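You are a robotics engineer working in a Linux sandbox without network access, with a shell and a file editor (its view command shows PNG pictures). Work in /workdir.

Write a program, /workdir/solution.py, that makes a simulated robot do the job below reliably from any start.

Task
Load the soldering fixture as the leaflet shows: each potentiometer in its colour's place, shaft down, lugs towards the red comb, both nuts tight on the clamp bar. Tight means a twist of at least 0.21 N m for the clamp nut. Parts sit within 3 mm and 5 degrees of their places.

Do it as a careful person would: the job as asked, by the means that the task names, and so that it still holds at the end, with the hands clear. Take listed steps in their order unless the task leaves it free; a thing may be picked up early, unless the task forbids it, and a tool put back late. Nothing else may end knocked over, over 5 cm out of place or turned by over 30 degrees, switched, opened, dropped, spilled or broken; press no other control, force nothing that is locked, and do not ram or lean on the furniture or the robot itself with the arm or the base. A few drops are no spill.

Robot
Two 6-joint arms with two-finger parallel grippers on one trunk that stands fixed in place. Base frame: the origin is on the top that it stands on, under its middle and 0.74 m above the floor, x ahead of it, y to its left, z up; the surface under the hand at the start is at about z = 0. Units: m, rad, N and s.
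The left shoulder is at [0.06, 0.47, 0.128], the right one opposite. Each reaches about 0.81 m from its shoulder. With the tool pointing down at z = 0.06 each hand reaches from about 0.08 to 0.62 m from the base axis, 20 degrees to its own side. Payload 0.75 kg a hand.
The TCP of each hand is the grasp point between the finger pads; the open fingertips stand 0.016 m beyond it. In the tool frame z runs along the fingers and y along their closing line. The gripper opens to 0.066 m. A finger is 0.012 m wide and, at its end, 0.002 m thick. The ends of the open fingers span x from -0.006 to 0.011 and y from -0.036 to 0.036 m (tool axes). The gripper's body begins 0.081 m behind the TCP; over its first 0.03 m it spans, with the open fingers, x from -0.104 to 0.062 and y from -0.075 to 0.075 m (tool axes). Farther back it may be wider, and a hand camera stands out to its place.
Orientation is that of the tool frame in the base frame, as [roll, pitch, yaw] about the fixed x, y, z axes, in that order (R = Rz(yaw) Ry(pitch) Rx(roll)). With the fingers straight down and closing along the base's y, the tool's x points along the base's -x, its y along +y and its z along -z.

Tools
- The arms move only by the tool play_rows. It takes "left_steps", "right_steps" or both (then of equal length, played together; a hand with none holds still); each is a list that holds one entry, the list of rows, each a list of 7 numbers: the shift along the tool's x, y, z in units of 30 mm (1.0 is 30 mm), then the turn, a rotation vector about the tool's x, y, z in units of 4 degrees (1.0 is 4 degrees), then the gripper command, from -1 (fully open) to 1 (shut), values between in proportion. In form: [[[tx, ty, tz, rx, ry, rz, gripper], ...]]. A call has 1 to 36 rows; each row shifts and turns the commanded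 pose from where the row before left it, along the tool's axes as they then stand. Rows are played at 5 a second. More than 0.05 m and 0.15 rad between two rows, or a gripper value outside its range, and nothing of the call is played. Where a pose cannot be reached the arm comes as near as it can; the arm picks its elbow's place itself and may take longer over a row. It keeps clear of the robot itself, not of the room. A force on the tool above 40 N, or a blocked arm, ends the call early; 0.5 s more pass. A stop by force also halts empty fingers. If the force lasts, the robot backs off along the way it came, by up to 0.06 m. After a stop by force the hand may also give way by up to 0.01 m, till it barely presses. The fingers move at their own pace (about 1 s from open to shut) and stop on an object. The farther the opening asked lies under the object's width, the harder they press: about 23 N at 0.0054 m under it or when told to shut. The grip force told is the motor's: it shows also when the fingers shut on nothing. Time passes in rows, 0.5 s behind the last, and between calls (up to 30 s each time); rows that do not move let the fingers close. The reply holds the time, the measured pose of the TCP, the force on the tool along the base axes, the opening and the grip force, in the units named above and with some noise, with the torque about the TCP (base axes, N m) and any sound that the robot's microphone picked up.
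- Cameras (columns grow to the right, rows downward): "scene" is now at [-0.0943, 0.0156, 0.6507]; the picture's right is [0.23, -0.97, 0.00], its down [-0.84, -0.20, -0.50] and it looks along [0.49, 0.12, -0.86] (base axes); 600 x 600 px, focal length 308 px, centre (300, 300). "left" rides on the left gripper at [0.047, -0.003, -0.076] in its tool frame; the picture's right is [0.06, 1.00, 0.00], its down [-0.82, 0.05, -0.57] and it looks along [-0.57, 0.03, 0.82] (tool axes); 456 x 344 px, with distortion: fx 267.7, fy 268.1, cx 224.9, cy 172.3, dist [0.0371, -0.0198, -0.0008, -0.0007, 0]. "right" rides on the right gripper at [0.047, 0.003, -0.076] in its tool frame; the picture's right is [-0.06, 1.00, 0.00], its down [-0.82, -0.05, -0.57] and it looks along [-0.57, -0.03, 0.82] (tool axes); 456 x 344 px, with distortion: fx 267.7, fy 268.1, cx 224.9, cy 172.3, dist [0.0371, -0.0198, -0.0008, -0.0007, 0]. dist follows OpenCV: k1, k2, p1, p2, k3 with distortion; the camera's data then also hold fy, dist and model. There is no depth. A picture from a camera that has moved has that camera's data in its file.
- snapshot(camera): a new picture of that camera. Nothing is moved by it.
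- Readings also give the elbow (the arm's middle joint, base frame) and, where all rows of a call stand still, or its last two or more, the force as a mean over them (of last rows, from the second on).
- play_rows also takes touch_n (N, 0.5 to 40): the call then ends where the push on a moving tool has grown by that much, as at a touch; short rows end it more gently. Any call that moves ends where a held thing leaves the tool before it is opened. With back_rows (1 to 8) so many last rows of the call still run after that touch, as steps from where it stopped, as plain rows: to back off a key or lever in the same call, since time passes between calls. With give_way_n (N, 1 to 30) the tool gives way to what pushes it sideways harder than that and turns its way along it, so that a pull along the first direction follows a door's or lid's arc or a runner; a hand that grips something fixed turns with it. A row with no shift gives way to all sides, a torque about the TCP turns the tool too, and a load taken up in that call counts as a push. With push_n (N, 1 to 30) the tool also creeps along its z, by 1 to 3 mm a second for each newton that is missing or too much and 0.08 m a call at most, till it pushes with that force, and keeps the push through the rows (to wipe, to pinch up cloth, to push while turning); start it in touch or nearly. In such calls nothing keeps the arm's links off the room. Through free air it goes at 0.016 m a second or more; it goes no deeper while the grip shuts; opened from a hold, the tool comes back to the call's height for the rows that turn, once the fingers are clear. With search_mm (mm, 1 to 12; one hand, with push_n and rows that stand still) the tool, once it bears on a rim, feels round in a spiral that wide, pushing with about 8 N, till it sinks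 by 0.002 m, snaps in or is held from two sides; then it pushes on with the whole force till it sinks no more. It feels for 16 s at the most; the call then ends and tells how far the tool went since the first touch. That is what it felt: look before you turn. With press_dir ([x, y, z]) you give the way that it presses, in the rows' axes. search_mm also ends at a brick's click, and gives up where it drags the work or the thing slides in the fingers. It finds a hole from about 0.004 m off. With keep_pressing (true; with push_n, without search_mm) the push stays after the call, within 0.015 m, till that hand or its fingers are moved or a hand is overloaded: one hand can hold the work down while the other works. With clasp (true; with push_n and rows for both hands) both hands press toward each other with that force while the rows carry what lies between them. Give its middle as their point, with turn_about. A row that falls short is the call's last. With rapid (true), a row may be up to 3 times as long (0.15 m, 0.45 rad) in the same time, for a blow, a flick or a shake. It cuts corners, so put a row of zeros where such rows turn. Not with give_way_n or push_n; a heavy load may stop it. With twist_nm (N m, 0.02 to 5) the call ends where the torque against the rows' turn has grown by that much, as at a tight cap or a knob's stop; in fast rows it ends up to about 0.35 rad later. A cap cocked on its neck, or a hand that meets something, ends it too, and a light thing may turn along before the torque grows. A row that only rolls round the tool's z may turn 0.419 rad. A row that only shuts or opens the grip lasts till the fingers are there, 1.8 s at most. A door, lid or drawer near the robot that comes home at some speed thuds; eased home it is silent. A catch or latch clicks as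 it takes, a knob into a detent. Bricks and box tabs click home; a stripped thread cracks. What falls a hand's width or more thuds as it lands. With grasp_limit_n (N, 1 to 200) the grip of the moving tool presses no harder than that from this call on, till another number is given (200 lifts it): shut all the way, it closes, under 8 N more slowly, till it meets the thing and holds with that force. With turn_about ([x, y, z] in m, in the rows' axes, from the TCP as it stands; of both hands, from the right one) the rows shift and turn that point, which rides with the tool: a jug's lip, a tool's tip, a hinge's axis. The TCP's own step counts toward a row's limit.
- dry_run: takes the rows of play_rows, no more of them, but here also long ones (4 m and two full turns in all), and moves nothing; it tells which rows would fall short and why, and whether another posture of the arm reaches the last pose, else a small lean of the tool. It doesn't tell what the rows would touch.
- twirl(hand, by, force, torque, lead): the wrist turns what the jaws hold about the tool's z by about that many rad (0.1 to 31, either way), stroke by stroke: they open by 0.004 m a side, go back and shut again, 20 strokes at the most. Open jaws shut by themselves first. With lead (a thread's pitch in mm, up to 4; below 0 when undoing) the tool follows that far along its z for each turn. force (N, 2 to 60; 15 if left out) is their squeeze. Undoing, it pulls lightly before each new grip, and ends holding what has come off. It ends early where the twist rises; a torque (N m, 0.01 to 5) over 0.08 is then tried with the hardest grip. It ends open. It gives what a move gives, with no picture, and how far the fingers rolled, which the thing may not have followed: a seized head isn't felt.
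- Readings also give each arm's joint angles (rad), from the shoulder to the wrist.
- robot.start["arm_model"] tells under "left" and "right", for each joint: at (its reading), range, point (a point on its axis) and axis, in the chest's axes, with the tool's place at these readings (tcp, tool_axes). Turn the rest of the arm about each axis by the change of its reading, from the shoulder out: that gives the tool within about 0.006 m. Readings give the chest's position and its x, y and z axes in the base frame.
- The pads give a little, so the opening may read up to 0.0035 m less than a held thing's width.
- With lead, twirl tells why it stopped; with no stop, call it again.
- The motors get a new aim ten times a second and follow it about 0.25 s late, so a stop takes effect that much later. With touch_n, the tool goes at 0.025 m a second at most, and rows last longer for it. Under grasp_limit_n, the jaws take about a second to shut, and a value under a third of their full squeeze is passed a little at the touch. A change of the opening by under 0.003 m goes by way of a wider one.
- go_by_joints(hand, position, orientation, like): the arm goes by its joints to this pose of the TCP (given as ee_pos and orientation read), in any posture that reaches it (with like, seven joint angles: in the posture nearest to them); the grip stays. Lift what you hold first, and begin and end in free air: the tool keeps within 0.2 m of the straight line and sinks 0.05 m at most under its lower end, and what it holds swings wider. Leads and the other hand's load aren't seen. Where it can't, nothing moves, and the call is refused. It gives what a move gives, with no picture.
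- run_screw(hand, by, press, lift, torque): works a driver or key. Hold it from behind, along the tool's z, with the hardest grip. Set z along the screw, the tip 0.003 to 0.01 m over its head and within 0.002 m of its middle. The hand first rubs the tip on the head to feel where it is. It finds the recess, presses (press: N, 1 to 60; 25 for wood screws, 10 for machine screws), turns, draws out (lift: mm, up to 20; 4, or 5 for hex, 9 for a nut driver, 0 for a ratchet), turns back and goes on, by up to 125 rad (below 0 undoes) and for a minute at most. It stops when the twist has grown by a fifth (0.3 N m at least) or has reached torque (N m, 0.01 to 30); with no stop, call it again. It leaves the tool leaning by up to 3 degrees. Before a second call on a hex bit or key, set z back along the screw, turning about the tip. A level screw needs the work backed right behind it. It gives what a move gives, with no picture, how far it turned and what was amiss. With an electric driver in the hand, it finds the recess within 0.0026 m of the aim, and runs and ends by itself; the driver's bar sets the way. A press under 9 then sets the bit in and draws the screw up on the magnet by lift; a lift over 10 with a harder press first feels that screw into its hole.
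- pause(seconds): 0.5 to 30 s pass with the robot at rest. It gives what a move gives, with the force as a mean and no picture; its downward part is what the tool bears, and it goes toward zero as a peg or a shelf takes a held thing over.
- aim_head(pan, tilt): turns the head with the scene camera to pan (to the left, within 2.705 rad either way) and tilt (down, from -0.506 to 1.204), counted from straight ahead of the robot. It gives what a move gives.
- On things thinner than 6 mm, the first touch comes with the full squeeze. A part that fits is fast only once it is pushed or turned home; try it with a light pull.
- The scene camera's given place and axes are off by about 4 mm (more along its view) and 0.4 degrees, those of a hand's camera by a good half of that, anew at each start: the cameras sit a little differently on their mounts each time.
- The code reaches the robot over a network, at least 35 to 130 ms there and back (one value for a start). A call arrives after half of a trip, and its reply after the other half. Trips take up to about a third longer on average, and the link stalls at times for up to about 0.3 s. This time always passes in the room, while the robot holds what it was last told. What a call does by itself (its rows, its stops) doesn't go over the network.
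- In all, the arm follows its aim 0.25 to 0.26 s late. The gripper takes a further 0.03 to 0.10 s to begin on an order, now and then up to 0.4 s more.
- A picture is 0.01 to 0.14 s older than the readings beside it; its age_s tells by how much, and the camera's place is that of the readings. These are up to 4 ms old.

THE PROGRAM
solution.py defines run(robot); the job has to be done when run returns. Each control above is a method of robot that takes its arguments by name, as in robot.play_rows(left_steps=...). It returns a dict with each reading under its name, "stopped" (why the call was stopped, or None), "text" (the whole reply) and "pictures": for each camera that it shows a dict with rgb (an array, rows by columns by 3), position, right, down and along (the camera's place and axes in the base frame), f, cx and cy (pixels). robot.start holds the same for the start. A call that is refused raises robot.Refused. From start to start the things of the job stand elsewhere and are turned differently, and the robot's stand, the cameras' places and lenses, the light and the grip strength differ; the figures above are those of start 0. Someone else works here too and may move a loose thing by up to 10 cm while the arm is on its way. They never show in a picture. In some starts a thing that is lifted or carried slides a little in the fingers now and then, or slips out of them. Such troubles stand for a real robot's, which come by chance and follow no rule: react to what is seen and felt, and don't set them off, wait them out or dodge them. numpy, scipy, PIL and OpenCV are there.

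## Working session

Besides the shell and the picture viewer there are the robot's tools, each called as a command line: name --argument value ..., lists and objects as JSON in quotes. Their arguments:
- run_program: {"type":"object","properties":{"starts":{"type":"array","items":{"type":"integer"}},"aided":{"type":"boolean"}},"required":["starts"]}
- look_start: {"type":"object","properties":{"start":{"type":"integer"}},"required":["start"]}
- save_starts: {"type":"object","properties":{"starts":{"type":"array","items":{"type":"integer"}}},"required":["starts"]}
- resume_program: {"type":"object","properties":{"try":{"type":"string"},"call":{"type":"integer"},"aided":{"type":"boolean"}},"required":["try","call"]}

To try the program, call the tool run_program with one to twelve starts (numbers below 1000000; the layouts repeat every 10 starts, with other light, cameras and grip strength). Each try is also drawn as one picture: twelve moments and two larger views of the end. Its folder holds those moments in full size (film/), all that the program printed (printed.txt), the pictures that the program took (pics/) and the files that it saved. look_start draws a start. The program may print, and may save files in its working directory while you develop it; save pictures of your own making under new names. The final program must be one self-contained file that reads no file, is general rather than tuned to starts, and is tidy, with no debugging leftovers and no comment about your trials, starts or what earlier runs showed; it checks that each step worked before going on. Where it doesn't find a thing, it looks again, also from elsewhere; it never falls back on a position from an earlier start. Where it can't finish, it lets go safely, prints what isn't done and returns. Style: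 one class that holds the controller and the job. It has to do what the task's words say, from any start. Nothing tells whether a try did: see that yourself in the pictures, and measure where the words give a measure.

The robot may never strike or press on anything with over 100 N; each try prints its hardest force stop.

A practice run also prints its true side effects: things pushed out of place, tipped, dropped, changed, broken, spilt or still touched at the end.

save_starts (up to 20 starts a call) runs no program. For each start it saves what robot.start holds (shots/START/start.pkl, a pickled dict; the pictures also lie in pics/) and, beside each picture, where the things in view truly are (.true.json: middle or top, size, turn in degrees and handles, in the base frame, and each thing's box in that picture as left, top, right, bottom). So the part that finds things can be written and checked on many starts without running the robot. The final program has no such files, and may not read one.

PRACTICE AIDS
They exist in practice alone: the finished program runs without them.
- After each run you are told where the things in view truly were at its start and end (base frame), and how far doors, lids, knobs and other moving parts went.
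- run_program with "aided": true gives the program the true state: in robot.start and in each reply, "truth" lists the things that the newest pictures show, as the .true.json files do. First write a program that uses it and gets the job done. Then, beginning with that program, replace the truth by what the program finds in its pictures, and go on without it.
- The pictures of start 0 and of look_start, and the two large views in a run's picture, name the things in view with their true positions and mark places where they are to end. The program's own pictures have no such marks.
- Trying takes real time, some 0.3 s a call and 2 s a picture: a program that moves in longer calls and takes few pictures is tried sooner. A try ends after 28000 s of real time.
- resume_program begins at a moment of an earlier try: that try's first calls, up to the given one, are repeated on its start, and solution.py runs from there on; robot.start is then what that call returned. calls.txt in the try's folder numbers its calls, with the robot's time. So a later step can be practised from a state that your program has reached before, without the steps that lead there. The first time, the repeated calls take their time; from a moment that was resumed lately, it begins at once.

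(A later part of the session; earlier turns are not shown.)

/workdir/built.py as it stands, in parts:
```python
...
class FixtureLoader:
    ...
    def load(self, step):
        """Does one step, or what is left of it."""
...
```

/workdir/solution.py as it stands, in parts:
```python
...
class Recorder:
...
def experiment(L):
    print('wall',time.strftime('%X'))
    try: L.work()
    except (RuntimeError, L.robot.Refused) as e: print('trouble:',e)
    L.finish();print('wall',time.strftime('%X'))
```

```bash
cd /workdir; sed -n '/CHECKPOINT advance 2 196/,/CHECKPOINT advance 2 222/p' runs/022_start1/printed.txt | grep -v glide | cut -c1-260;  sed -n '/CHECKPOINT advance 5 293/,/\[345/p' runs/022_start1/printed.txt | grep -v glide | cut -c1-260
```

```text
[196 330s] CHECKPOINT advance 2 196
[196 330s] plan green 4 204.27 175.74 0.02 0.44 0.41 -39.84 left grasp 0.13 0.00 42.24 0.00 170.00 0.00 seat 0.7
[196 330s]   route right 0.018 2 [ 330. -420.  280.] [ 0.14 -0.31  1.71  0.07  1.69  0.14] 0.0
[197 335s]   route left 0.018 3 [204.54 175.26  70.25] [-1.18 -0.02  2.17  0.14  0.86 -0.61] 0.5
[199 341s]   fit 54 ['left'] {'plate': 0.91, 'nest': 0.88, 'green 4': 0.79, 'nut 9': 0.76, 'comb': 0.78} dl 0.64 0.86 0.48 0.17 -0.20 0.06
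[205 348s]  settled 0.08 -0.72 1.81 0.13 -0.12 0.25
[206 349s]   grip left 0 0.0153 29.3
[207 351s]   route left 0.018 3 [299.41 294.98  88.88] [-0.58 -0.14  2.22 -0.13  0.97  1.01] 0.6
[209 357s]   fit 55 ['left'] {'plate': 0.81, 'nest': 0.89, 'clamp': 0.72, 'green 3': 0.63, 'green 4': 0.61, 'comb': 0.73} dl 0.43 -0.73 0.57 -0.23 0.06 -0.01 | in hand 0.22 -0.07 -0.58 0.01 -0.81 -0.05
[209 357s]   fit 56 ['left'] {'green 4': 0.51} dl 0.00 0.00 0.00 0.00 0.00 0.00 | in hand 0.00 0.00 0.00 0.00 0.00 0.00
trouble: the green part has shifted in the fingers
[209 357s] CHECKPOINT recover 209
[211 360s]   route left 0.018 3 [457.46 482.08  81.15] [ 0.01  0.13  1.91  0.02  0.94 -0.05] 0.7
[213 368s]  touched green 4 0.39 -1.81 0.17 -0.08 -0.19 -0.11 z 20.2 push 2.3
[214 369s]  touched green 4 0.09 -1.62 0.85 -0.03 -0.22 -0.24 z 16.8 push 1.9
[215 371s]  touched green 4 -0.17 -1.21 0.16 -0.03 -0.28 -0.25 z 12.2 push 1.4
[216 372s]  touched green 4 0.19 -0.99 1.15 -0.04 -0.13 -0.23 z 9.1 push 1.4
[217 373s]  touched green 4 0.35 -0.96 0.23 -0.03 -0.26 -0.21 z 4.2 push 1.8
[218 374s]  touched green 4 0.33 -1.04 0.33 -0.04 -0.25 -0.21 z 0.3 push 1.0
[219 375s]   grip left 0.027 0.0273 0.1
[220 377s]   route left 0.018 2 [330. 420. 280.] [-0.22 -0.27  1.68  0.02  1.73 -0.28] 0.1
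[222 380s]   fit 57 ['scene'] {'plate': 0.98, 'rack': 0.98, 'nest': 0.53, 'clamp': 0.97, 'nut 9': 1.0, 'nut 10': 1.0, 'comb': 0.81}
[222 380s]   fit 58 ['scene'] {'clamp': 0.94}
[222 380s] SURVEY {'plate': [300.0, 185.0, 0.0], 'leaflet': [481.0, 192.0, -3.0], 'rack': [289.0, 461.0, 0.0], 'clamp': [253.0, -106.0, -0.0], 'green 1': [419.0, 238.0, 0.0], 'green 2': [191.0, 316.0, 0.0], 'green 3': [200.0, 247.0, 0.0], 'blue 5': [353.0, 580
[222 380s] CHECKPOINT advance 2 222
[293 477s] CHECKPOINT advance 5 293
[293 477s]   route left 0.018 2 [192.97 317.62  91.38] [-0.88 -0.39  2.43  0.02  1.1  -0.95] 0.0
[295 479s]   fit 85 ['left'] {'plate': 0.94, 'rack': 0.78, 'nest': 0.81, 'green 3': 0.72, 'comb': 0.61, 'green 11': 0.8} dl 0.44 -0.41 0.13 -0.15 0.13 -0.07
[295 479s]   fit 86 ['left'] {'green 2': 0.81} dl 0.00 -0.01 -0.02 -0.00 0.01 -0.00
[295 479s]   fit 87 ['left'] {'green 2': 0.71} dl -0.01 -0.01 -0.03 -0.00 0.01 -0.00
[295 479s] identify green 2 True 198.05 320.74 1.98 -9.12 -9.30 100.23
[295 479s] plan green 2 198.05 320.74 1.98 -9.12 -9.30 100.23 left grasp 0.00 0.13 42.24 -122.05 122.05 10.68 seat 0.7
[295 479s]   route left 0.018 2 [189.61 319.87  71.36] [-0.9  -0.38  2.5   0.04  1.    1.98] 0.1
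[297 487s]   fit 88 ['left'] {'plate': 0.97, 'rack': 0.97, 'green 2': 0.74, 'comb': 0.78} dl 0.79 -0.45 -0.36 0.07 0.02 0.14
[302 492s]  settled -0.48 0.55 1.14 -0.20 -0.34 -0.11
[303 493s]   grip left 0 0.0153 29.4
[304 495s]   route left 0.018 3 [300.44 107.89  89.15] [-1.08  0.3   1.66  0.21  1.11 -1.22] 0.6
[306 503s]   fit 89 ['left'] {'plate': 0.92, 'nest': 0.96, 'green 1': 0.7, 'green 2': 0.11, 'nut 9': 0.52} dl -0.16 0.17 0.22 0.14 -0.04 0.14 | in hand 0.00 0.00 0.00 0.00 0.00 0.00
[306 503s]   fit 90 ['left'] {'green 2': 0.39} dl 0.00 0.00 0.00 0.00 0.00 0.00 | in hand 0.00 0.00 0.00 0.00 0.00 0.00
trouble: the green part has shifted in the fingers
[306 503s] CHECKPOINT recover 306
[308 507s]   route left 0.018 3 [410.   242.41  81.25] [-0.66  0.37  1.58  0.17  1.32 -2.34] 0.4
[310 514s]  touched green 2 0.78 -1.07 1.61 -0.12 -0.14 -0.25 z 21.6 push 2.0
[311 516s]  touched green 2 0.64 -1.09 1.08 -0.13 -0.11 -0.29 z 17.1 push 1.7
[312 517s]  touched green 2 0.72 -0.71 0.39 -0.09 -0.06 -0.25 z 12.4 push 1.6
[313 518s]  touched green 2 1.31 -1.21 0.40 -0.15 -0.08 -0.20 z 8.4 push 0.9
[314 519s]  touched green 2 0.90 -0.87 -0.08 -0.08 -0.06 -0.27 z 3.9 push 1.4
[315 520s]  touched green 2 1.14 -0.99 3.48 -0.11 -0.11 -0.16 z 3.5 push 9.3
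[316 520s]   grip left 0.027 0.0273 0.1
[317 523s]   route left 0.018 2 [330. 420. 280.] [-0.22 -0.26  1.68  0.02  1.73 -0.28] 0.0
[319 527s]   fit 91 ['scene'] {'plate': 0.98, 'rack': 0.98, 'nest': 0.47, 'clamp': 0.97, 'nut 9': 1.0, 'nut 10': 1.0, 'comb': 0.8}
[319 527s]   fit 92 ['scene'] {'clamp': 0.94}
[319 527s] SURVEY {'plate': [300.0, 185.0, 0.0], 'leaflet': [481.0, 192.0, -3.0], 'rack': [289.0, 462.0, 0.0], 'clamp': [254.0, -106.0, -0.0], 'blue 5': [353.0, 580.0, 0.0], 'blue 6': [381.0, 341.0, 0.0], 'blue 7': [288.0, 538.0, 0.0], 'blue 8': [149.0, 384.0,
[319 527s] CHECKPOINT advance 5 319
[319 527s]   route left 0.018 2 [407.25 231.22  91.36] [-0.62  0.3   1.64  0.02  1.21 -1.21] 0.0
[321 532s]   fit 93 ['left'] {'plate': 0.92} dl 0.99 0.59 -0.30 -0.08 0.11 -0.05
[321 532s]   fit 94 ['left'] {'green 12': 0.76} dl 0.02 -0.07 -0.23 0.01 -0.01 -0.00
[321 532s] identify green 12 True 412.95 252.72 -2.88 48.38 -1.73 -1.71
[321 532s] plan green 12 412.95 252.72 -2.88 48.38 -1.73 -1.71 left grasp 0.00 4.99 41.34 122.05 -122.05 10.68 seat 0.6
[321 532s]   route left 0.018 3 [411.42 225.16  56.29] [-0.84  0.67  1.3   0.49  1.68 -2.5 ] 0.4
[323 538s]   fit 95 ['left'] {'plate': 0.94, 'rack': 0.48, 'green 12': 0.8} dl 0.48 -0.26 0.77 0.03 0.00 -0.02
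[328 543s]  settled 0.44 0.20 1.22 0.40 -0.29 -0.05
[329 544s]   grip left 0 0.0156 28.9
[330 546s]   route left 0.018 3 [304.45 107.89  88.24] [-0.94  0.42  1.47 -0.1   1.36 -0.97] 0.6
[332 552s]   fit 96 ['left'] {'plate': 0.89, 'nest': 0.91, 'green 1': 0.84, 'nut 10': 1.0, 'green 12': 0.56} dl 0.16 -0.01 -0.37 0.33 0.13 0.16 | in hand 0.03 -0.04 0.38 -0.03 0.03 0.01
[332 552s]   fit 97 ['left'] {'green 12': 0.8} dl 0.00 -0.00 -0.01 -0.00 0.00 0.00 | in hand 0.08 -3.90 4.19 -4.92 0.03 -0.03
[334 554s]   fit 98 ['left'] {'plate': 0.85, 'nest': 0.93, 'green 1': 0.89, 'nut 10': 1.0, 'green 12': 0.77} dl -0.09 0.15 0.05 0.14 0.03 0.07 | in hand -0.01 -0.39 0.40 -0.59 0.03 -0.00
[335 555s]  settled -0.10 0.09 1.27 -0.38 -0.06 0.06
[336 557s]  touched green 12 1.14 0.81 8.49 0.27 -0.59 0.32 z 37.5 push 20.4
[337 558s]  touched green 12 0.55 0.07 -0.70 0.12 0.08 -0.21 z 43.3 push -3.4
[339 560s]   fit 99 ['left'] {'plate': 0.82, 'nest': 0.96, 'green 1': 0.86, 'nut 10': 1.0, 'green 12': 0.82} dl -0.19 -0.08 0.14 -0.03 -0.05 -0.01 | in hand -0.02 0.19 0.20 0.46 0.04 -0.02
[343 563s]  settled 0.31 0.69 1.11 0.59 0.19 0.12
[344 565s]  touched green 12 0.74 1.04 8.46 0.34 -0.18 0.26 z 37.5 push 20.4
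```

```bash
cd /workdir; cat > tile.py <<'E'
import sys,cv2,numpy as np,glob
# tile.py run cols fit:camera ...   (half-size overlays)
run,cols=sys.argv[1],int(sys.argv[2]); ims=[]
for a in sys.argv[3:]:
    n,*c=a.split(':'); c=c[0] if c else 'left'
    im=cv2.imread(f'runs/{run}/f{int(n):03d}_{c}.jpg'); im=cv2.resize(im,(684,516),interpolation=cv2.INTER_AREA)
    cv2.putText(im,a,(5,20),0,0.7,(0,255,255),2); ims.append(im)
while len(ims)%cols: ims.append(ims[0]*0)
cv2.imwrite('tmp.jpg',np.vstack([np.hstack(ims[i:i+cols]) for i in range(0,len(ims),cols)]))
E
python tile.py 022_start1 3 54 55 86 88 89 97
```

```text
(no output)
```

View /workdir/tmp.jpg

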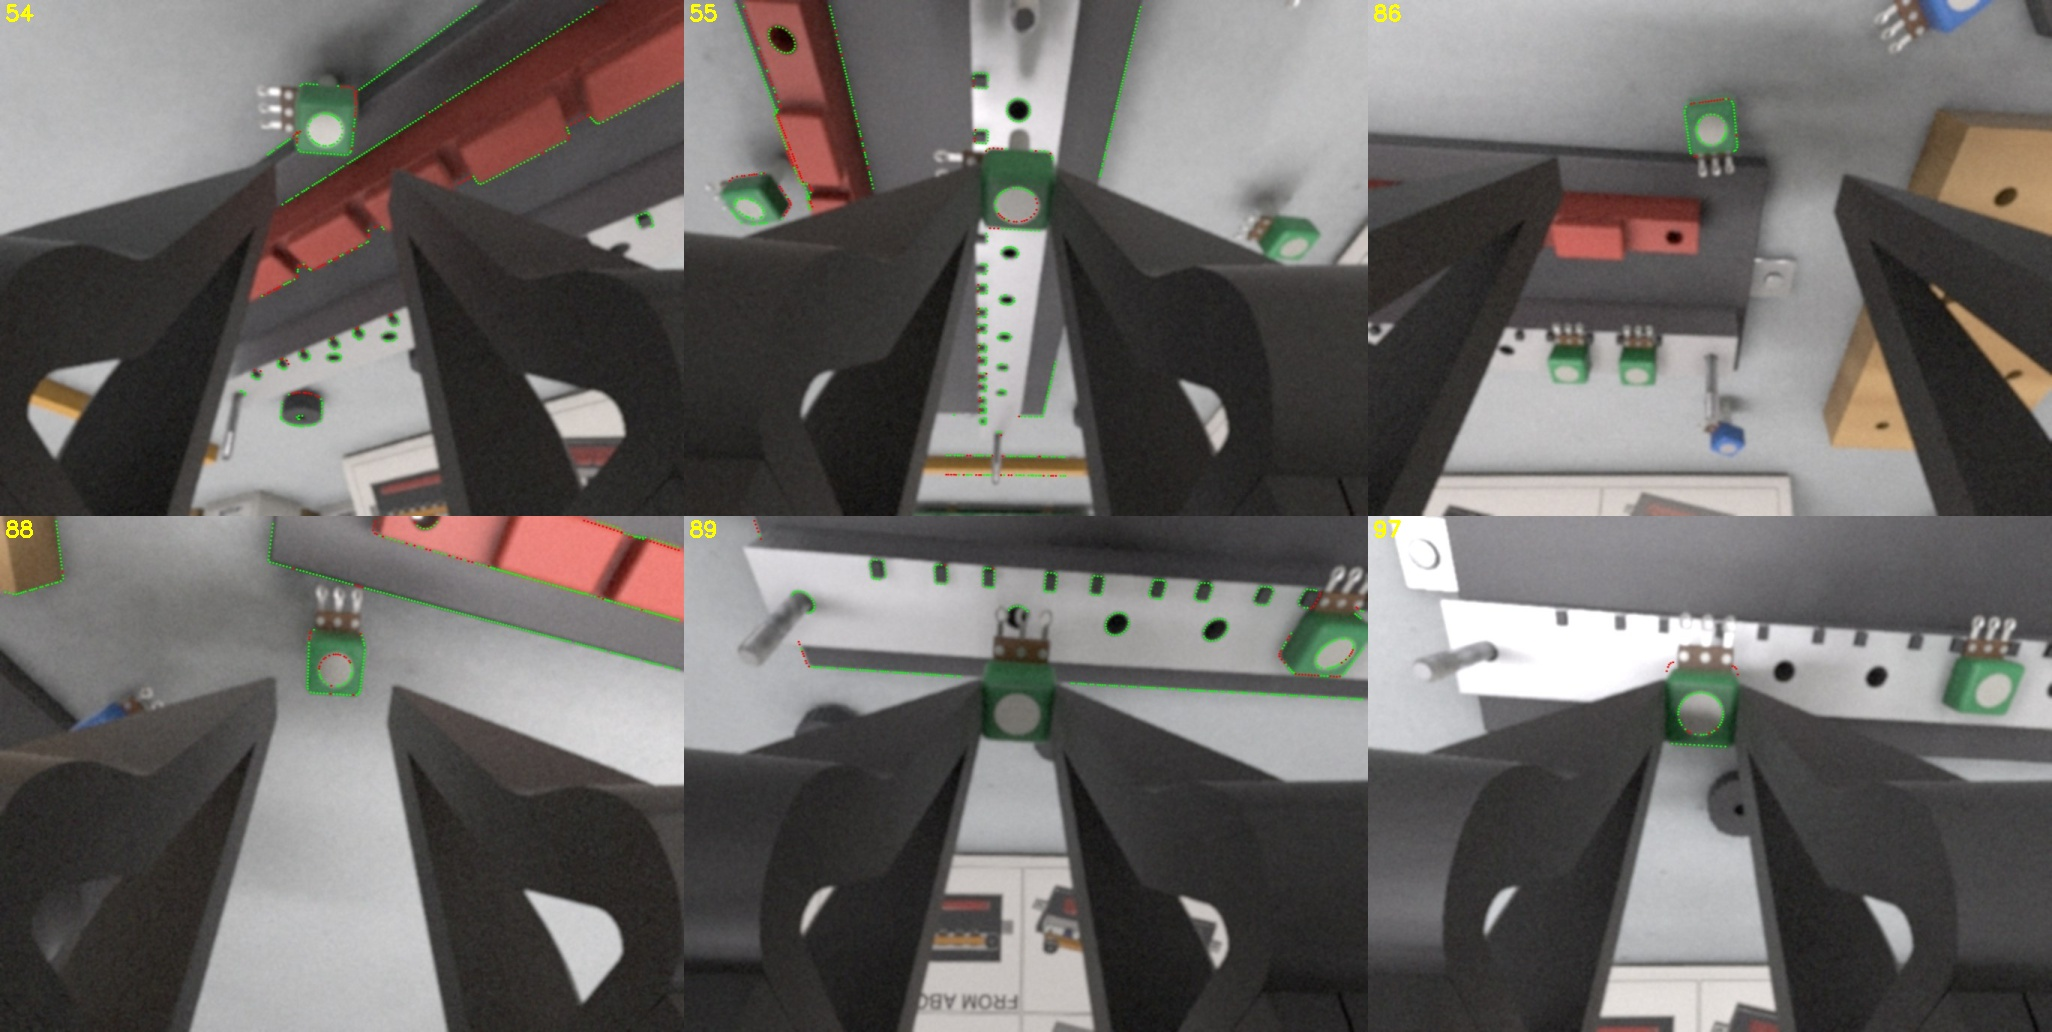

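```bash
cd /workdir; python - <<'E'
import json,glob
for s in range(10):
    t=json.load(open(glob.glob(f'shots/{s}/pics/*scene.true.json')[0]))
    if s==0: print(type(t), (t[0] if isinstance(t,list) else {k:(v if not isinstance(v,list) else v[0]) for k,v in t.items()}))
    L=t if isinstance(t,list) else t['things']
    print(s,{(x['name'],tuple(x.get('size',()))) for x in L if any(w in x['name'] for w in('potentiometer','clamp','nest','lead comb'))})
E
python - <<'E'
import cv2,numpy as np
r='/workdir/runs/022_start1/'
c=[(54,430,170),(55,445,255),(86,455,180),(88,445,195),(89,445,250),(97,445,255)]
ims=[cv2.resize(cv2.imread(r+f'f{n:03d}_left.jpg')[y-110:y+90,x-100:x+100],None,fx=3,fy=3,interpolation=cv2.INTER_CUBIC) for n,x,y in c]
cv2.imwrite('/workdir/tmp.jpg',np.vstack([np.hstack(ims[:3]),np.hstack(ims[3:])]))
E
```

```text
<class 'dict'> {'time_s': 0.0, 'things': {'name': 'nest bar', 'centre': [0.205, -0.105, 0.013], 'size': [0.306, 0.028, 0.025], 'yaw': -4.0, 'tilt': 0, 'foot_top_z': [0.0, 0.025], 'box': [362, 285, 401, 415]}}
0 {('clamp bar', (0.306, 0.014, 0.014)), ('lead comb', (0.266, 0.014, 0.028)), ('clamp nut', (0.03, 0.03, 0.015)), ('blue potentiometer', (0.016, 0.028, 0.032)), ('green potentiometer', (0.016, 0.028, 0.032)), ('nest bar', (0.306, 0.028, 0.025))}
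1 {('clamp bar', (0.306, 0.014, 0.014)), ('lead comb', (0.266, 0.014, 0.028)), ('clamp nut', (0.03, 0.03, 0.015)), ('blue potentiometer', (0.016, 0.028, 0.032)), ('green potentiometer', (0.016, 0.028, 0.032)), ('nest bar', (0.306, 0.028, 0.025))}
2 {('clamp bar', (0.306, 0.014, 0.014)), ('lead comb', (0.266, 0.014, 0.028)), ('clamp nut', (0.03, 0.03, 0.015)), ('blue potentiometer', (0.016, 0.028, 0.032)), ('green potentiometer', (0.016, 0.028, 0.032)), ('nest bar', (0.306, 0.028, 0.025))}
3 {('clamp bar', (0.306, 0.014, 0.014)), ('lead comb', (0.266, 0.014, 0.028)), ('clamp nut', (0.03, 0.03, 0.015)), ('blue potentiometer', (0.016, 0.028, 0.032)), ('green potentiometer', (0.016, 0.028, 0.032)), ('nest bar', (0.306, 0.028, 0.025))}
4 {('clamp bar', (0.306, 0.014, 0.014)), ('lead comb', (0.266, 0.014, 0.028)), ('clamp nut', (0.03, 0.03, 0.015)), ('blue potentiometer', (0.016, 0.028, 0.032)), ('green potentiometer', (0.016, 0.028, 0.032)), ('nest bar', (0.306, 0.028, 0.025))}
5 {('clamp bar', (0.306, 0.014, 0.014)), ('lead comb', (0.266, 0.014, 0.028)), ('potentiometer rack', (0.104, 0.2, 0.024)), ('clamp nut', (0.03, 0.03, 0.015)), ('blue potentiometer', (0.016, 0.028, 0.032)), ('green potentiometer', (0.016, 0.028, 0.032)), ('nest bar', (0.306, 0.028, 0.025))}
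6 {('clamp bar', (0.306, 0.014, 0.014)), ('lead comb', (0.266, 0.014, 0.028)), ('potentiometer rack', (0.104, 0.2, 0.024)), ('clamp nut', (0.03, 0.03, 0.015)), ('blue potentiometer', (0.016, 0.028, 0.032)), ('green potentiometer', (0.016, 0.028, 0.032)), ('nest bar', (0.306, 0.028, 0.025))}
7 {('clamp bar', (0.306, 0.014, 0.014)), ('lead comb', (0.266, 0.014, 0.028)), ('clamp nut', (0.03, 0.03, 0.015)), ('blue potentiometer', (0.016, 0.028, 0.032)), ('green potentiometer', (0.016, 0.028, 0.032)), ('nest bar', (0.306, 0.028, 0.025))}
8 {('clamp bar', (0.306, 0.014, 0.014)), ('lead comb', (0.266, 0.014, 0.028)), ('clamp nut', (0.03, 0.03, 0.015)), ('blue potentiometer', (0.016, 0.028, 0.032)), ('green potentiometer', (0.016, 0.028, 0.032)), ('nest bar', (0.306, 0.028, 0.025))}
9 {('clamp bar', (0.306, 0.014, 0.014)), ('lead comb', (0.266, 0.014, 0.028)), ('clamp nut', (0.03, 0.03, 0.015)), ('blue potentiometer', (0.016, 0.028, 0.032)), ('green potentiometer', (0.016, 0.028, 0.032)), ('nest bar', (0.306, 0.028, 0.025))}
```

View /workdir/tmp.jpg

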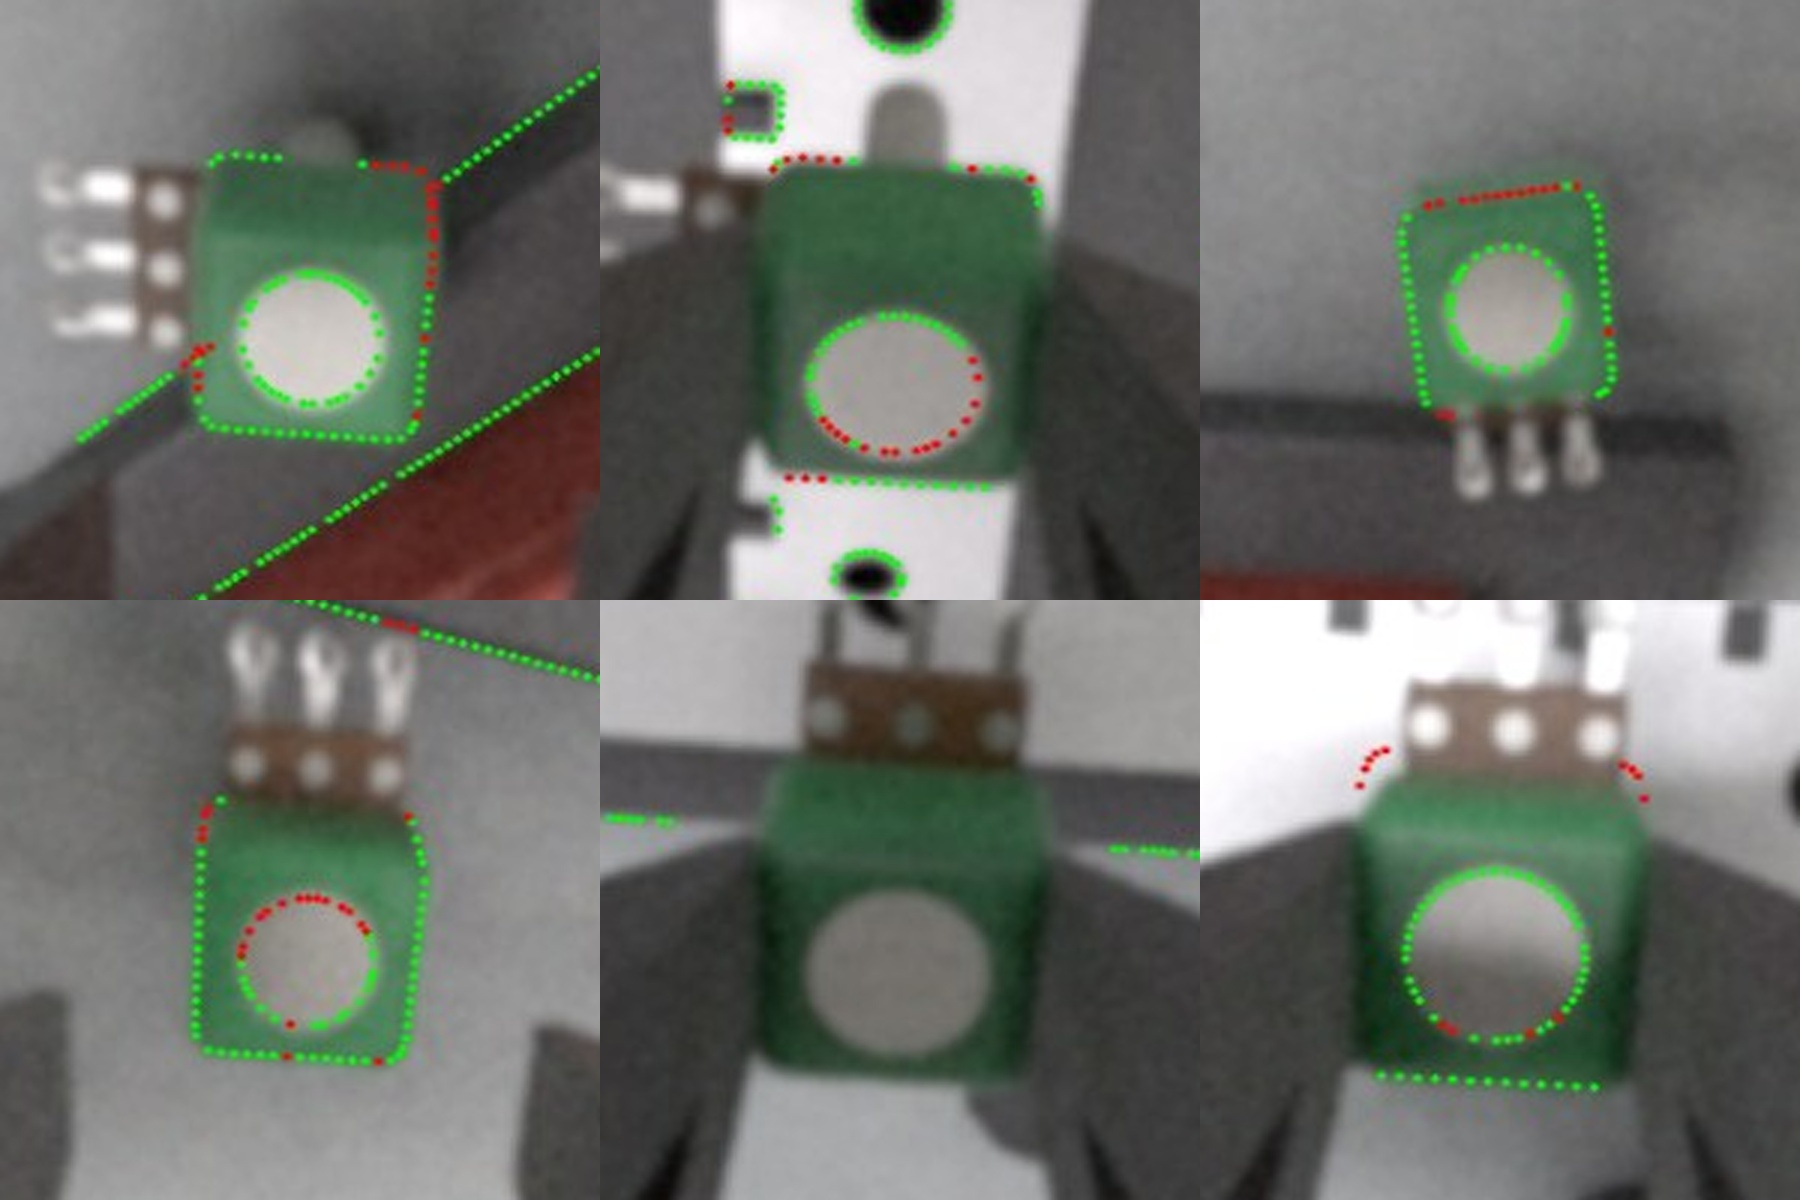

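```bash
cd /workdir; cat > t8.py <<'E'
import pickle,cv2,numpy as np,sys
from scipy.optimize import least_squares
from scipy.special import erf
np.set_printoptions(precision=2,suppress=True,linewidth=200)
# edge spread of the finger's straight edge against the table
for s in (1,2,3,4,5,6,7,8,9,10):
    import glob
    fs=sorted(glob.glob(f'runs/022_start{s}/pics/*_left.png'))[1:5]
    out=[]
    for f in fs:
        im=cv2.imread(f).astype(float).mean(axis=2)
        g=np.uint8(im)
        lines=cv2.createLineSegmentDetector().detect(cv2.GaussianBlur(g,(0,0),1))[0][:,0]
        for x0,y0,x1,y1 in lines:
            Ln=np.hypot(x1-x0,y1-y0)
            if not 40<Ln: continue
            d=np.array([x1-x0,y1-y0])/Ln; n=np.array([-d[1],d[0]]); c=np.array([x0+x1,y0+y1])/2
            Y,X=np.mgrid[:344,:456]; u=(X-c[0])*d[0]+(Y-c[1])*d[1]; v=(X-c[0])*n[0]+(Y-c[1])*n[1]
            m=(abs(u)<15)&(abs(v)<6); z=im[m];u=u[m];v=v[m]
            if len(z)<300: continue
            a,b=z[v<-4].mean(),z[v>4].mean()
            if max(a,b)<3*min(a,b) or max(a,b)>235: continue
            def r(p): 
                w=.5+.5*erf((v-p[2]-p[5]*u)/p[3]/2**.5); return (abs(p[0])**p[4]*(1-w)+abs(p[1])**p[4]*w)**(1/p[4])-z
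            o=least_squares(r,[a,b,0,1,1.5,0],bounds=([0,0,-3,.2,.3,-1],[255,255,3,4,4,1]))
            if o.fun.std()<4: out.append((o.x[3],o.x[4],o.fun.std()))
    out=np.array(out); print(s,len(out),np.median(out,axis=0) if len(out) else '', np.percentile(out[:,1],[25,75]) if len(out) else '')
E
python t8.py
```

```text
1 18 [0.85 3.49 3.11] [3.1  3.99]
2 12 [0.43 0.3  3.24] [0.3  2.14]
3 21 [0.61 3.65 2.6 ] [3.18 4.  ]
4 12 [0.53 2.45 3.26] [0.54 4.  ]
5 18 [0.59 4.   2.28] [3.19 4.  ]
6 5 [0.44 4.   3.58] [1.28 4.  ]/workdir/t8.py:21: RuntimeWarning: Mean of empty slice.
  a,b=z[v<-4].mean(),z[v>4].mean()
numpy/_core/_methods.py:144: RuntimeWarning: invalid value encountered in scalar divide
  ret = ret.dtype.type(ret / rcount)
Traceback (most recent call last):
  File "/workdir/t8.py", line 25, in <module>
    o=least_squares(r,[a,b,0,1,1.5,0],bounds=([0,0,-3,.2,.3,-1],[255,255,3,4,4,1]))
ValueError: Initial guess is outside of provided bounds
```

```bash
cd /workdir; cat replay.py build.py ed.py; du -sh runs/022_start1 runs; df -h /workdir | tail -1; ls -la runs/022_start1/log.pkl
```

```text
"""replay(run, cp) -> Dev controller on a fake robot that hands out the logged replies."""
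import pickle,sys,glob,os
import numpy as np
_src=''.join(open(f).read() for f in sorted(glob.glob('/workdir/src/[0-9]*.py')))+open('/workdir/dev.py').read()
for a,b in eval(os.environ.get('SUBS','[]')):
    assert a in _src,a
    _src=_src.replace(a,b)
exec(_src)
class Fake:
    class Refused(Exception): pass
    def __init__(s,start,log): s.start=start;s.log=log;s.i=0;s.L=None;s.lastmove=None;s.grip={}
    def move(s,**k):
        for h in SIDE:
            if h+'_steps' in k:
                g=k[h+'_steps'][0][-1][6]
                if (g>0.99)!=s.grip.get(h,False):
                    j=next((j for j in range(s.i,len(s.log)) if h+'_steps' in s.log[j][1] and (s.log[j][1][h+'_steps'][0][-1][6]>0.99)==(g>0.99)),None)
                    if j is not None: s.i=j;s.grip[h]=g>0.99;s.i+=1;s.lastmove=s.log[j][2];return s.lastmove
                if s.i<len(s.log) and h+'_steps' in s.log[s.i][1] and (s.log[s.i][1][h+'_steps'][0][-1][6]>0.99)!=(g>0.99): return s.lastmove
        if s.i<len(s.log) and s.log[s.i][0]!='snapshot': s.lastmove=s.log[s.i][2];s.i+=1
        return s.lastmove
    play_rows=go_by_joints=twirl=pause=aim_head=move
    def snapshot(s,camera):
        while s.log[s.i][0]!='snapshot': s.lastmove=s.log[s.i][2];s.i+=1
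        if s.lastmove: s.L.note(s.lastmove)
        r=s.log[s.i][2];s.i+=1;assert camera in r['pictures'],(camera,s.i);return r
def replay(run,cp=None,skip=0):
    start,log=pickle.load(open(f'/workdir/runs/{run}/log.pkl','rb'));F=Fake(start,log[skip:])
    if skip: F.lastmove=next(r for n,k,r in log[skip-1::-1] if n!='snapshot')
    L=revive(F,'/workdir/runs/'+cp) if cp else Dev(Recorder(F));F.L=L
    os.makedirs('/workdir/tmp/rp',exist_ok=True);os.chdir('/workdir/tmp/rp');return L
import sys,glob
s=''.join(open(f).read() for f in sorted(glob.glob('/workdir/src/[0-9]*.py')))
for f in sys.argv[1:]: s+='\n'+open(f).read()
compile(s,'s','exec');open('/workdir/solution.py','w').write(s)
def sub(f,a,b,n=1):
    f='/workdir/src/'+f if '/' not in f else f
    s=open(f).read();assert a in s,(f,a);open(f,'w').write(s.replace(a,b) if n==0 else s.replace(a,b,n))
157M	runs/022_start1
1.9G	runs
/dev/vda        252G  3.5G   78G   5% /
-rw-r--r-- 1 agent agent 65894487 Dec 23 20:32 runs/022_start1/log.pkl
```

```bash
cd /workdir; cat > snap.py <<'E'
"""snap.py run : replays a run with its own solution.py and saves the state before each fit (tmp/snap/run/N.pkl)."""
import pickle,sys,os,io,contextlib
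run_=sys.argv[1]
import cv2; cv2.setNumThreads(1); cv2.imwrite=lambda *a,**k:None
exec(open(f'/workdir/runs/{run_}/solution.py').read())
start,log=pickle.load(open(f'/workdir/runs/{run_}/log.pkl','rb'))
out=f'/workdir/tmp/snap/{run_}';os.makedirs(out,exist_ok=True);os.chdir(out)
class Fake:
    class Refused(Exception): pass
    def __init__(s): s.start=start;s.i=0
    def __getattr__(s,name):
        def f(**k):
            if s.i>=len(log): sys.exit()
            n,_,r=log[s.i];s.i+=1
            if n!=name: print('DIVERGED',run_,s.i,n,name,file=sys.stderr);sys.exit()
            return r
        return f
class Snap(Dev):
    def checkpoint(s,t): pass
    def fit(s,views,names,*se):
        d={k:v for k,v in s.__dict__.items() if k not in ('robot','shapes','surface','edges','ranking')}
        b=pickle.dumps((d,[(v.camera,getattr(v,'call',0)) for v in views],names,se))
        m=super().fit(views,names,*se)
        pickle.dump((b,m,[f.name for f in traceback.extract_stack()[-6:-1]]),open(f'{s.fits}.pkl','wb'));return m
R=Recorder(Fake());R.save=lambda:None
with contextlib.redirect_stdout(io.StringIO()): experiment(Snap(R))
E
export OMP_NUM_THREADS=1 OPENBLAS_NUM_THREADS=1
(for s in 1 2 3 4 5; do python snap.py 022_start$s; done > tmp/snapA.txt 2>&1 &) ; (for s in 6 7 8 9 10; do python snap.py 022_start$s; done > tmp/snapB.txt 2>&1 &) ; 
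for s in 4 10 5; do echo == $s; grep -E "trouble|plan |SITS|identify|BLOCKER|CATCH|STROKE|!!" runs/022_start$s/printed.txt | cut -c1-170 | head -62; done
```

```text
== 4
[21 38s] plan nest 338.44 -111.55 -0.00 0.01 0.00 2.07 right grasp 2.60 0.00 22.00 0.00 180.00 0.00 spot 134.00 26.00 0.00 0.00 0.00 60.00 0.8
[40 71s] plan nest 133.67 27.08 0.00 0.00 0.00 60.00 left grasp -2.60 0.00 22.00 -180.00 0.00 0.00 seat 0.2
[70 122s] SITS nest True 0.59 0.09 0.18 0.16 0.11 0.01
[70 122s] plan comb () False 0.1
[70 122s] plan comb ['blue 8'] True 1.0
[70 122s] BLOCKER comb blue 8
[73 130s] identify blue 8 True 252.76 120.45 -0.00 0.03 -0.03 8.28
[73 130s] plan comb 305.47 -234.87 -0.01 -0.01 0.04 12.63 right grasp 2.60 0.00 22.00 0.00 180.00 0.00 spot 134.00 26.00 0.00 0.00 0.00 60.00 1.0
[91 161s] plan comb 133.49 25.07 0.00 0.00 0.00 60.00 left grasp 5.52 0.00 20.57 -0.00 -160.00 -0.00 seat 0.2
[116 201s] SITS comb True -0.12 -0.31 -0.08 0.32 -0.05 0.01
[119 208s] identify green 2 True 435.51 237.52 -0.00 0.02 0.02 -100.03
[119 208s] identify blue 5 True 448.99 294.88 -0.01 -0.01 0.01 -65.15
[119 208s] plan green 2 435.52 237.53 -0.00 0.02 0.02 -100.02 left grasp 2.60 0.00 42.00 0.00 180.00 0.00 seat 0.7
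[141 241s] SITS green 2 True -0.02 -0.20 -0.65 0.13 -0.06 -0.01
[143 243s] identify green 11 True 342.83 366.14 33.93 5.92 -175.48 14.18
[143 243s] plan green 11 () False 0.7
[143 243s] plan green 11 ['green 12'] False 1.0
[143 243s] plan green 11 ['green 12', 'green 3'] False 0.7
[143 243s] plan green 11 ['green 12', 'green 3', 'blue 7'] True 2.3
[143 243s] BLOCKER green 11 blue 7
[145 250s] identify blue 7 True 325.29 340.48 -0.28 1.96 4.50 -72.96
[145 250s] plan green 11 () False 0.7
[145 250s] plan green 11 ['green 12'] False 0.6
[145 250s] plan green 11 ['green 12', 'green 3'] True 2.0
[145 250s] BLOCKER green 11 green 3
[147 255s] identify green 3 True 340.57 364.01 27.63 -5.61 175.93 -10.63
[147 255s] plan green 11 342.75 366.20 32.91 5.22 -175.84 14.08 left grasp -0.00 -2.60 10.00 0.00 0.00 90.00 spot 458.00 386.00 32.00 166.30 -68.88 -0.00 2.2
[165 285s] identify green 11 True 454.05 380.85 30.44 -154.85 63.01 -7.02
[165 285s] plan green 11 454.05 380.85 30.44 -154.85 63.01 -7.02 left grasp -0.00 -4.99 10.66 -7.85 7.85 89.75 spot 458.00 398.00 32.00 68.88 -166.30 -0.00 2.3
[182 313s] identify green 11 True 455.02 402.75 31.87 -70.01 162.11 -13.07
[182 313s] plan green 11 455.02 402.75 31.87 -70.01 162.11 -13.07 left grasp -0.00 -12.40 16.99 -39.04 39.04 83.72 spot 439.62 367.62 8.00 -84.92 35.18 -35.18 1.6
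trouble: the left arm has no clear way
trouble: the left camera has no clear view
trouble: the left camera has no clear view
trouble: the left camera has no clear view
trouble: the left camera has no clear view
trouble: the left camera has no clear view
trouble: the left camera has no clear view
trouble: the left camera has no clear view
== 10
[22 43s] plan nest 199.63 -108.16 -0.00 0.00 -0.01 -4.23 right grasp 2.60 0.00 22.00 0.00 180.00 0.00 spot 122.00 14.00 0.00 0.00 0.00 130.00 1.3
[40 79s] plan nest 121.84 14.07 0.00 0.00 0.00 130.00 left grasp -2.60 0.00 22.00 -180.00 0.00 0.00 seat 0.1
[69 130s] SITS nest True -0.09 0.13 0.13 0.06 0.04 0.03
[69 130s] plan comb 287.87 -280.29 0.01 -0.01 0.02 2.64 right grasp -2.60 0.00 22.00 -180.00 0.00 0.00 spot 122.00 -34.00 0.00 0.00 0.00 110.00 1.2
[85 171s] plan comb 122.53 -33.18 0.00 0.00 0.00 110.00 left grasp -2.60 0.00 22.00 -180.00 0.00 0.00 seat 0.4
[114 220s] SITS comb True 0.34 0.19 -0.31 -0.10 -0.08 0.07
[117 228s] identify green 2 True 379.15 177.05 -0.01 0.04 -0.03 37.56
[117 228s] identify blue 7 True 333.36 281.79 -0.01 0.01 -0.02 43.97
[117 228s] plan green 2 379.16 177.06 -0.01 0.04 -0.03 37.57 left grasp 2.60 0.00 42.00 0.00 180.00 0.00 seat 0.5
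[139 263s] SITS green 2 True 0.34 -0.20 -0.63 -0.17 0.26 0.65
[141 267s] identify green 1 True 382.60 309.25 -0.13 -6.24 7.64 60.19
[141 267s] plan green 1 382.60 309.25 -0.13 -6.24 7.64 60.19 left grasp 2.60 0.00 42.00 0.00 180.00 0.00 seat 0.6
trouble: the green part has been moved
[149 288s] identify green 3 True 236.18 541.17 -0.01 -0.01 0.02 85.42
[149 288s] plan green 3 236.18 541.17 -0.01 -0.01 0.02 85.42 left grasp -7.23 0.00 40.27 177.27 -0.00 31.26 seat 0.5
[169 320s] SITS green 3 True 0.02 0.14 -0.64 -0.58 0.70 0.01
[171 324s] identify green 4 True 133.08 346.48 -0.02 -0.00 0.01 20.38
[171 324s] plan green 4 133.08 346.48 -0.02 -0.00 0.01 20.38 left grasp -0.00 -7.23 40.27 -116.40 -116.40 -20.53 seat 0.5
[188 357s] SITS green 4 True 0.02 0.08 -0.89 -0.57 0.31 -0.06
[190 360s] identify green 1 True 380.82 310.01 -1.62 -2.13 8.72 61.52
[190 360s] plan green 1 380.82 310.01 -1.62 -2.13 8.72 61.52 left grasp -0.00 -2.60 42.00 127.28 127.28 -0.00 seat 0.6
[209 394s] SITS green 1 True 0.65 -0.27 -0.34 -0.02 -0.15 0.04
[211 397s] identify blue 8 True 154.25 224.96 -0.01 -0.01 0.02 -151.11
[211 397s] plan blue 8 154.25 224.96 -0.01 -0.01 0.02 -151.11 left grasp 2.60 0.00 42.00 0.00 180.00 0.00 seat 0.7
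[232 428s] SITS blue 8 True 0.13 -0.08 -0.60 -0.20 0.70 1.50
[232 428s] plan blue 7 333.28 281.61 0.03 0.08 -0.02 44.02 left grasp 2.60 0.00 42.00 0.00 180.00 0.00 seat 0.7
[248 458s] SITS blue 7 True 0.31 -0.00 -0.65 -0.43 0.14 0.85
[250 462s] identify blue 5 True 434.30 330.55 -0.70 -9.96 1.81 -13.59
[250 462s] plan blue 5 434.30 330.55 -0.70 -9.96 1.81 -13.59 left grasp 2.60 0.00 42.00 0.00 180.00 0.00 seat 0.6
[268 491s] SITS blue 5 True 0.29 -0.05 -0.67 -0.12 0.09 1.08
[270 495s] identify blue 6 True 340.62 521.20 -0.01 -0.01 0.01 93.77
[270 495s] plan blue 6 340.62 521.20 -0.01 -0.01 0.01 93.77 left grasp -4.99 0.00 41.34 179.32 -0.00 15.69 seat 0.4
[290 528s] SITS blue 6 True -0.34 0.14 -0.28 -0.29 0.12 0.72
[296 537s] SITS green 2 True -0.27 -0.39 -0.31 -0.68 0.58 -0.23
[296 537s] SITS green 3 True 0.12 0.05 -0.37 -0.86 0.33 -0.05
[296 537s] SITS green 4 True -0.45 0.08 0.14 -0.70 1.05 0.23
[296 537s] SITS green 1 True 0.31 -0.23 -0.22 -0.53 0.11 0.33
[296 537s] SITS blue 8 True -0.07 -0.21 -0.14 -0.62 0.73 0.40
[296 537s] SITS blue 7 True 0.12 -0.16 -0.20 -1.03 0.09 0.01
[296 537s] SITS blue 5 True -0.08 -0.28 -0.40 -0.85 0.20 0.25
[296 537s] SITS blue 6 True -0.41 0.21 -0.57 -0.58 0.15 0.23
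trouble: the comb does not sit right
trouble: no loose comb part is in sight
[324 598s] identify blue 11 False 292.34 79.21 0.00 0.00 0.00 0.00
trouble: a potentiometer was not where it had been seen
[330 610s] identify blue 12 True 303.97 173.43 68.46 110.17 -109.96 -31.03
trouble: the blue part met something on its way down
trouble: no loose comb part is in sight
[379 713s] identify blue 13 True 394.98 202.29 2.77 23.06 57.96 122.85
[379 713s] identify blue 14 False 310.10 166.06 0.00 0.00 0.00 0.00
trouble: a potentiometer was not where it had been seen
trouble: no loose comb part is in sight
trouble: no loose comb part is in sight
== 5
[24 48s] identify green 2 True 346.19 297.73 3.85 -10.90 8.75 145.62
[38 79s] plan nest 320.16 -104.01 0.02 -0.00 -0.03 -2.41 right grasp 2.60 0.00 22.00 0.00 180.00 0.00 spot 146.00 14.00 0.00 0.00 0.00 130.00 2.0
[57 114s] plan nest 146.52 14.68 0.00 0.00 0.00 130.00 left grasp -2.60 0.00 22.00 -180.00 0.00 0.00 seat 0.1
[107 186s] SITS nest True 0.07 -0.17 -0.02 0.19 0.05 -0.06
[107 186s] plan comb 359.26 -237.23 -0.01 -0.03 0.04 24.04 right grasp 2.60 0.00 22.00 0.00 180.00 0.00 spot 134.00 26.00 0.00 0.00 0.00 120.00 1.0
[124 219s] plan comb 134.15 27.36 0.00 0.00 0.00 120.00 left grasp -2.60 0.00 22.00 -180.00 0.00 0.00 seat 0.5
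[149 262s] SITS comb True 0.40 0.06 -0.35 0.39 -0.08 0.08
[152 269s] identify green 4 True 178.08 228.07 -0.01 0.20 0.08 -157.40
[152 269s] identify blue 8 True 171.82 302.99 -0.01 -0.02 0.01 -23.20
[152 269s] plan green 4 178.03 228.04 -0.01 0.20 0.08 -157.40 left grasp 2.60 0.00 42.00 0.00 180.00 0.00 seat 0.5
[172 304s] SITS green 4 True 0.16 -0.40 -1.02 -0.51 0.01 0.39
[174 307s] identify green 2 True 461.08 260.11 -1.46 -8.32 3.98 45.61
[174 307s] identify blue 6 True 444.13 175.68 -0.01 -0.01 -0.00 20.81
[174 307s] plan green 2 461.08 260.22 -1.32 -8.27 3.95 45.62 left grasp 2.60 0.00 42.00 0.00 180.00 0.00 seat 0.8
[193 340s] SITS green 2 True 0.27 -0.26 -1.26 -0.04 -0.32 0.95
[195 344s] identify green 3 True 390.16 34.52 -0.00 -0.07 -0.01 -147.96
[195 344s] plan green 3 390.16 34.52 -0.00 -0.07 -0.01 -147.96 left grasp 0.00 2.60 42.00 -127.28 127.28 0.00 seat 0.7
[211 369s] SITS green 3 True 0.27 -0.36 -0.55 -1.59 0.33 0.69
[213 373s] identify green 1 True 342.84 519.12 -0.01 -0.00 -0.00 -61.82
[213 373s] plan green 1 342.84 519.12 -0.01 -0.00 -0.00 -61.82 left grasp 4.99 0.00 41.34 -0.00 -170.00 -0.00 seat 0.5
[232 402s] SITS green 1 True 0.24 -0.17 -0.48 -1.14 0.44 0.55
[234 404s] identify blue 7 True 402.79 108.41 -1.71 -7.14 -6.46 -56.50
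[234 404s] plan blue 7 402.79 108.41 -1.71 -7.14 -6.46 -56.50 left grasp 2.60 0.00 42.00 0.00 180.00 0.00 seat 0.9
[258 439s] SITS blue 7 True 0.03 -0.20 -0.79 0.06 0.18 0.42
[258 439s] plan blue 6 444.26 175.57 0.01 -0.06 -0.37 20.25 left grasp 2.60 0.00 42.00 0.00 180.00 0.00 seat 0.8
[280 476s] SITS blue 6 True 0.08 -0.14 -0.86 -0.23 -0.34 1.00
[280 476s] plan blue 8 171.54 302.63 -0.00 0.00 0.09 -22.08 left grasp 4.99 0.00 41.34 -0.00 -170.00 -0.00 seat 0.6
[310 518s] SITS blue 8 True -0.04 -0.15 -0.68 -0.82 0.30 0.01
[312 522s] identify blue 5 True 472.17 359.04 -0.00 0.02 0.01 170.45
[312 522s] plan blue 5 472.17 359.04 -0.00 0.02 0.01 170.45 left grasp -2.60 0.00 42.00 -180.00 0.00 0.00 seat 0.5
[331 556s] SITS blue 5 True 0.19 -0.41 -0.78 -0.17 0.03 0.14
[337 565s] SITS green 4 True -0.56 -0.47 -0.32 -0.50 0.25 0.11
[337 565s] SITS green 2 True -0.18 -0.64 0.02 -0.72 -0.21 0.64
[337 565s] SITS green 3 True -0.04 0.12 -0.35 -0.97 0.58 0.46
[337 565s] SITS green 1 True 0.31 0.07 -0.54 -1.16 -0.13 -0.39
[337 565s] SITS blue 7 True -0.10 -0.46 -0.22 -0.37 0.12 0.18
[337 565s] SITS blue 6 True -0.66 -0.28 -0.12 -0.56 0.51 -0.00
[337 565s] SITS blue 8 True -0.51 -0.17 -0.43 -1.08 0.75 0.10
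[337 565s] SITS blue 5 True 0.08 -0.41 -0.82 -0.80 0.38 -0.01
trouble: the comb does not sit right
trouble: no loose comb part is in sight
trouble: no loose comb part is in sight
trouble: no loose comb part is in sight
trouble: no loose comb part is in sight
trouble: no loose comb part is in sight
trouble: no loose comb part is in sight
trouble: no loose comb part is in sight
```

```bash
cd /workdir; sed -n '/\[193 340s\] CHECK/,/\[211 369s\] CHECK/p;/\[331 556s\] CHECK/,/trouble: the comb/p' runs/022_start5/printed.txt | grep " fit " | cut -c1-250
```

```text
[195 344s]   fit 58 ['left'] {'plate': 1.0, 'nest': 0.96, 'comb': 0.94, 'clamp': 0.97, 'nut 9': 1.0} dl -0.49 -0.16 -0.42 0.01 -0.10 -0.16
[195 344s]   fit 59 ['left'] {'green 3': 0.86} dl 0.00 0.00 -0.02 -0.00 0.00 -0.00
[195 344s]   fit 60 ['left'] {'green 3': 0.86} dl 0.00 -0.01 -0.01 -0.01 0.00 -0.00
[197 347s]   fit 61 ['left'] {'plate': 0.76, 'nest': 0.99, 'clamp': 0.94, 'green 3': 0.93, 'nut 9': 0.99} dl 0.12 -0.20 0.42 -0.01 -0.03 -0.03
[203 358s]   fit 62 ['left'] {'plate': 0.96, 'nest': 0.96, 'green 2': 0.96, 'green 3': 0.81, 'green 4': 0.91} dl 0.29 -0.37 0.21 0.01 -0.02 0.01 | in hand -0.17 0.25 -0.39 0.50 0.19 -0.07
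[205 360s]   fit 63 ['left'] {'plate': 1.0, 'nest': 0.95, 'green 2': 0.89, 'green 3': 0.73, 'green 4': 0.96} dl -0.23 -0.11 0.24 0.02 -0.04 0.02 | in hand -0.11 0.15 -0.19 0.15 0.16 -0.05
[211 369s]   fit 64 ['left'] {'plate': 1.0, 'nest': 0.96, 'green 2': 0.93, 'green 3': 0.84, 'green 4': 0.97, 'blue 6': 0.98} dl 0.19 -0.15 -0.16 0.00 0.01 0.01
[333 560s]   fit 98 ['left'] {'plate': 0.98, 'rack': 1.0, 'nest': 0.87, 'comb': 0.41, 'green 2': 0.96, 'green 3': 0.66, 'green 4': 0.91, 'blue 7': 0.8} dl 0.56 -0.58 -0.45 -0.22 0.04 0.01
[335 562s]   fit 99 ['left'] {'plate': 1.0, 'rack': 1.0, 'nest': 0.84, 'comb': 0.42, 'green 1': 0.68, 'green 2': 0.93, 'green 3': 0.89, 'blue 6': 0.95, 'blue 7': 0.97, 'blue 8': 0.79} dl 0.45 -0.53 0.20 -0.15 -0.10 -0.03
[337 565s]   fit 100 ['left'] {'plate': 0.92, 'nest': 0.8, 'comb': 0.31, 'green 1': 0.84, 'blue 5': 0.94, 'blue 6': 0.88, 'blue 8': 0.97, 'nut 9': 0.91} dl 0.48 -0.30 0.03 -0.06 0.02 -0.06
```

```bash
cd /workdir; python tile.py 022_start5 3 60 61 63 98 99 100
```

```text
(no output)
```

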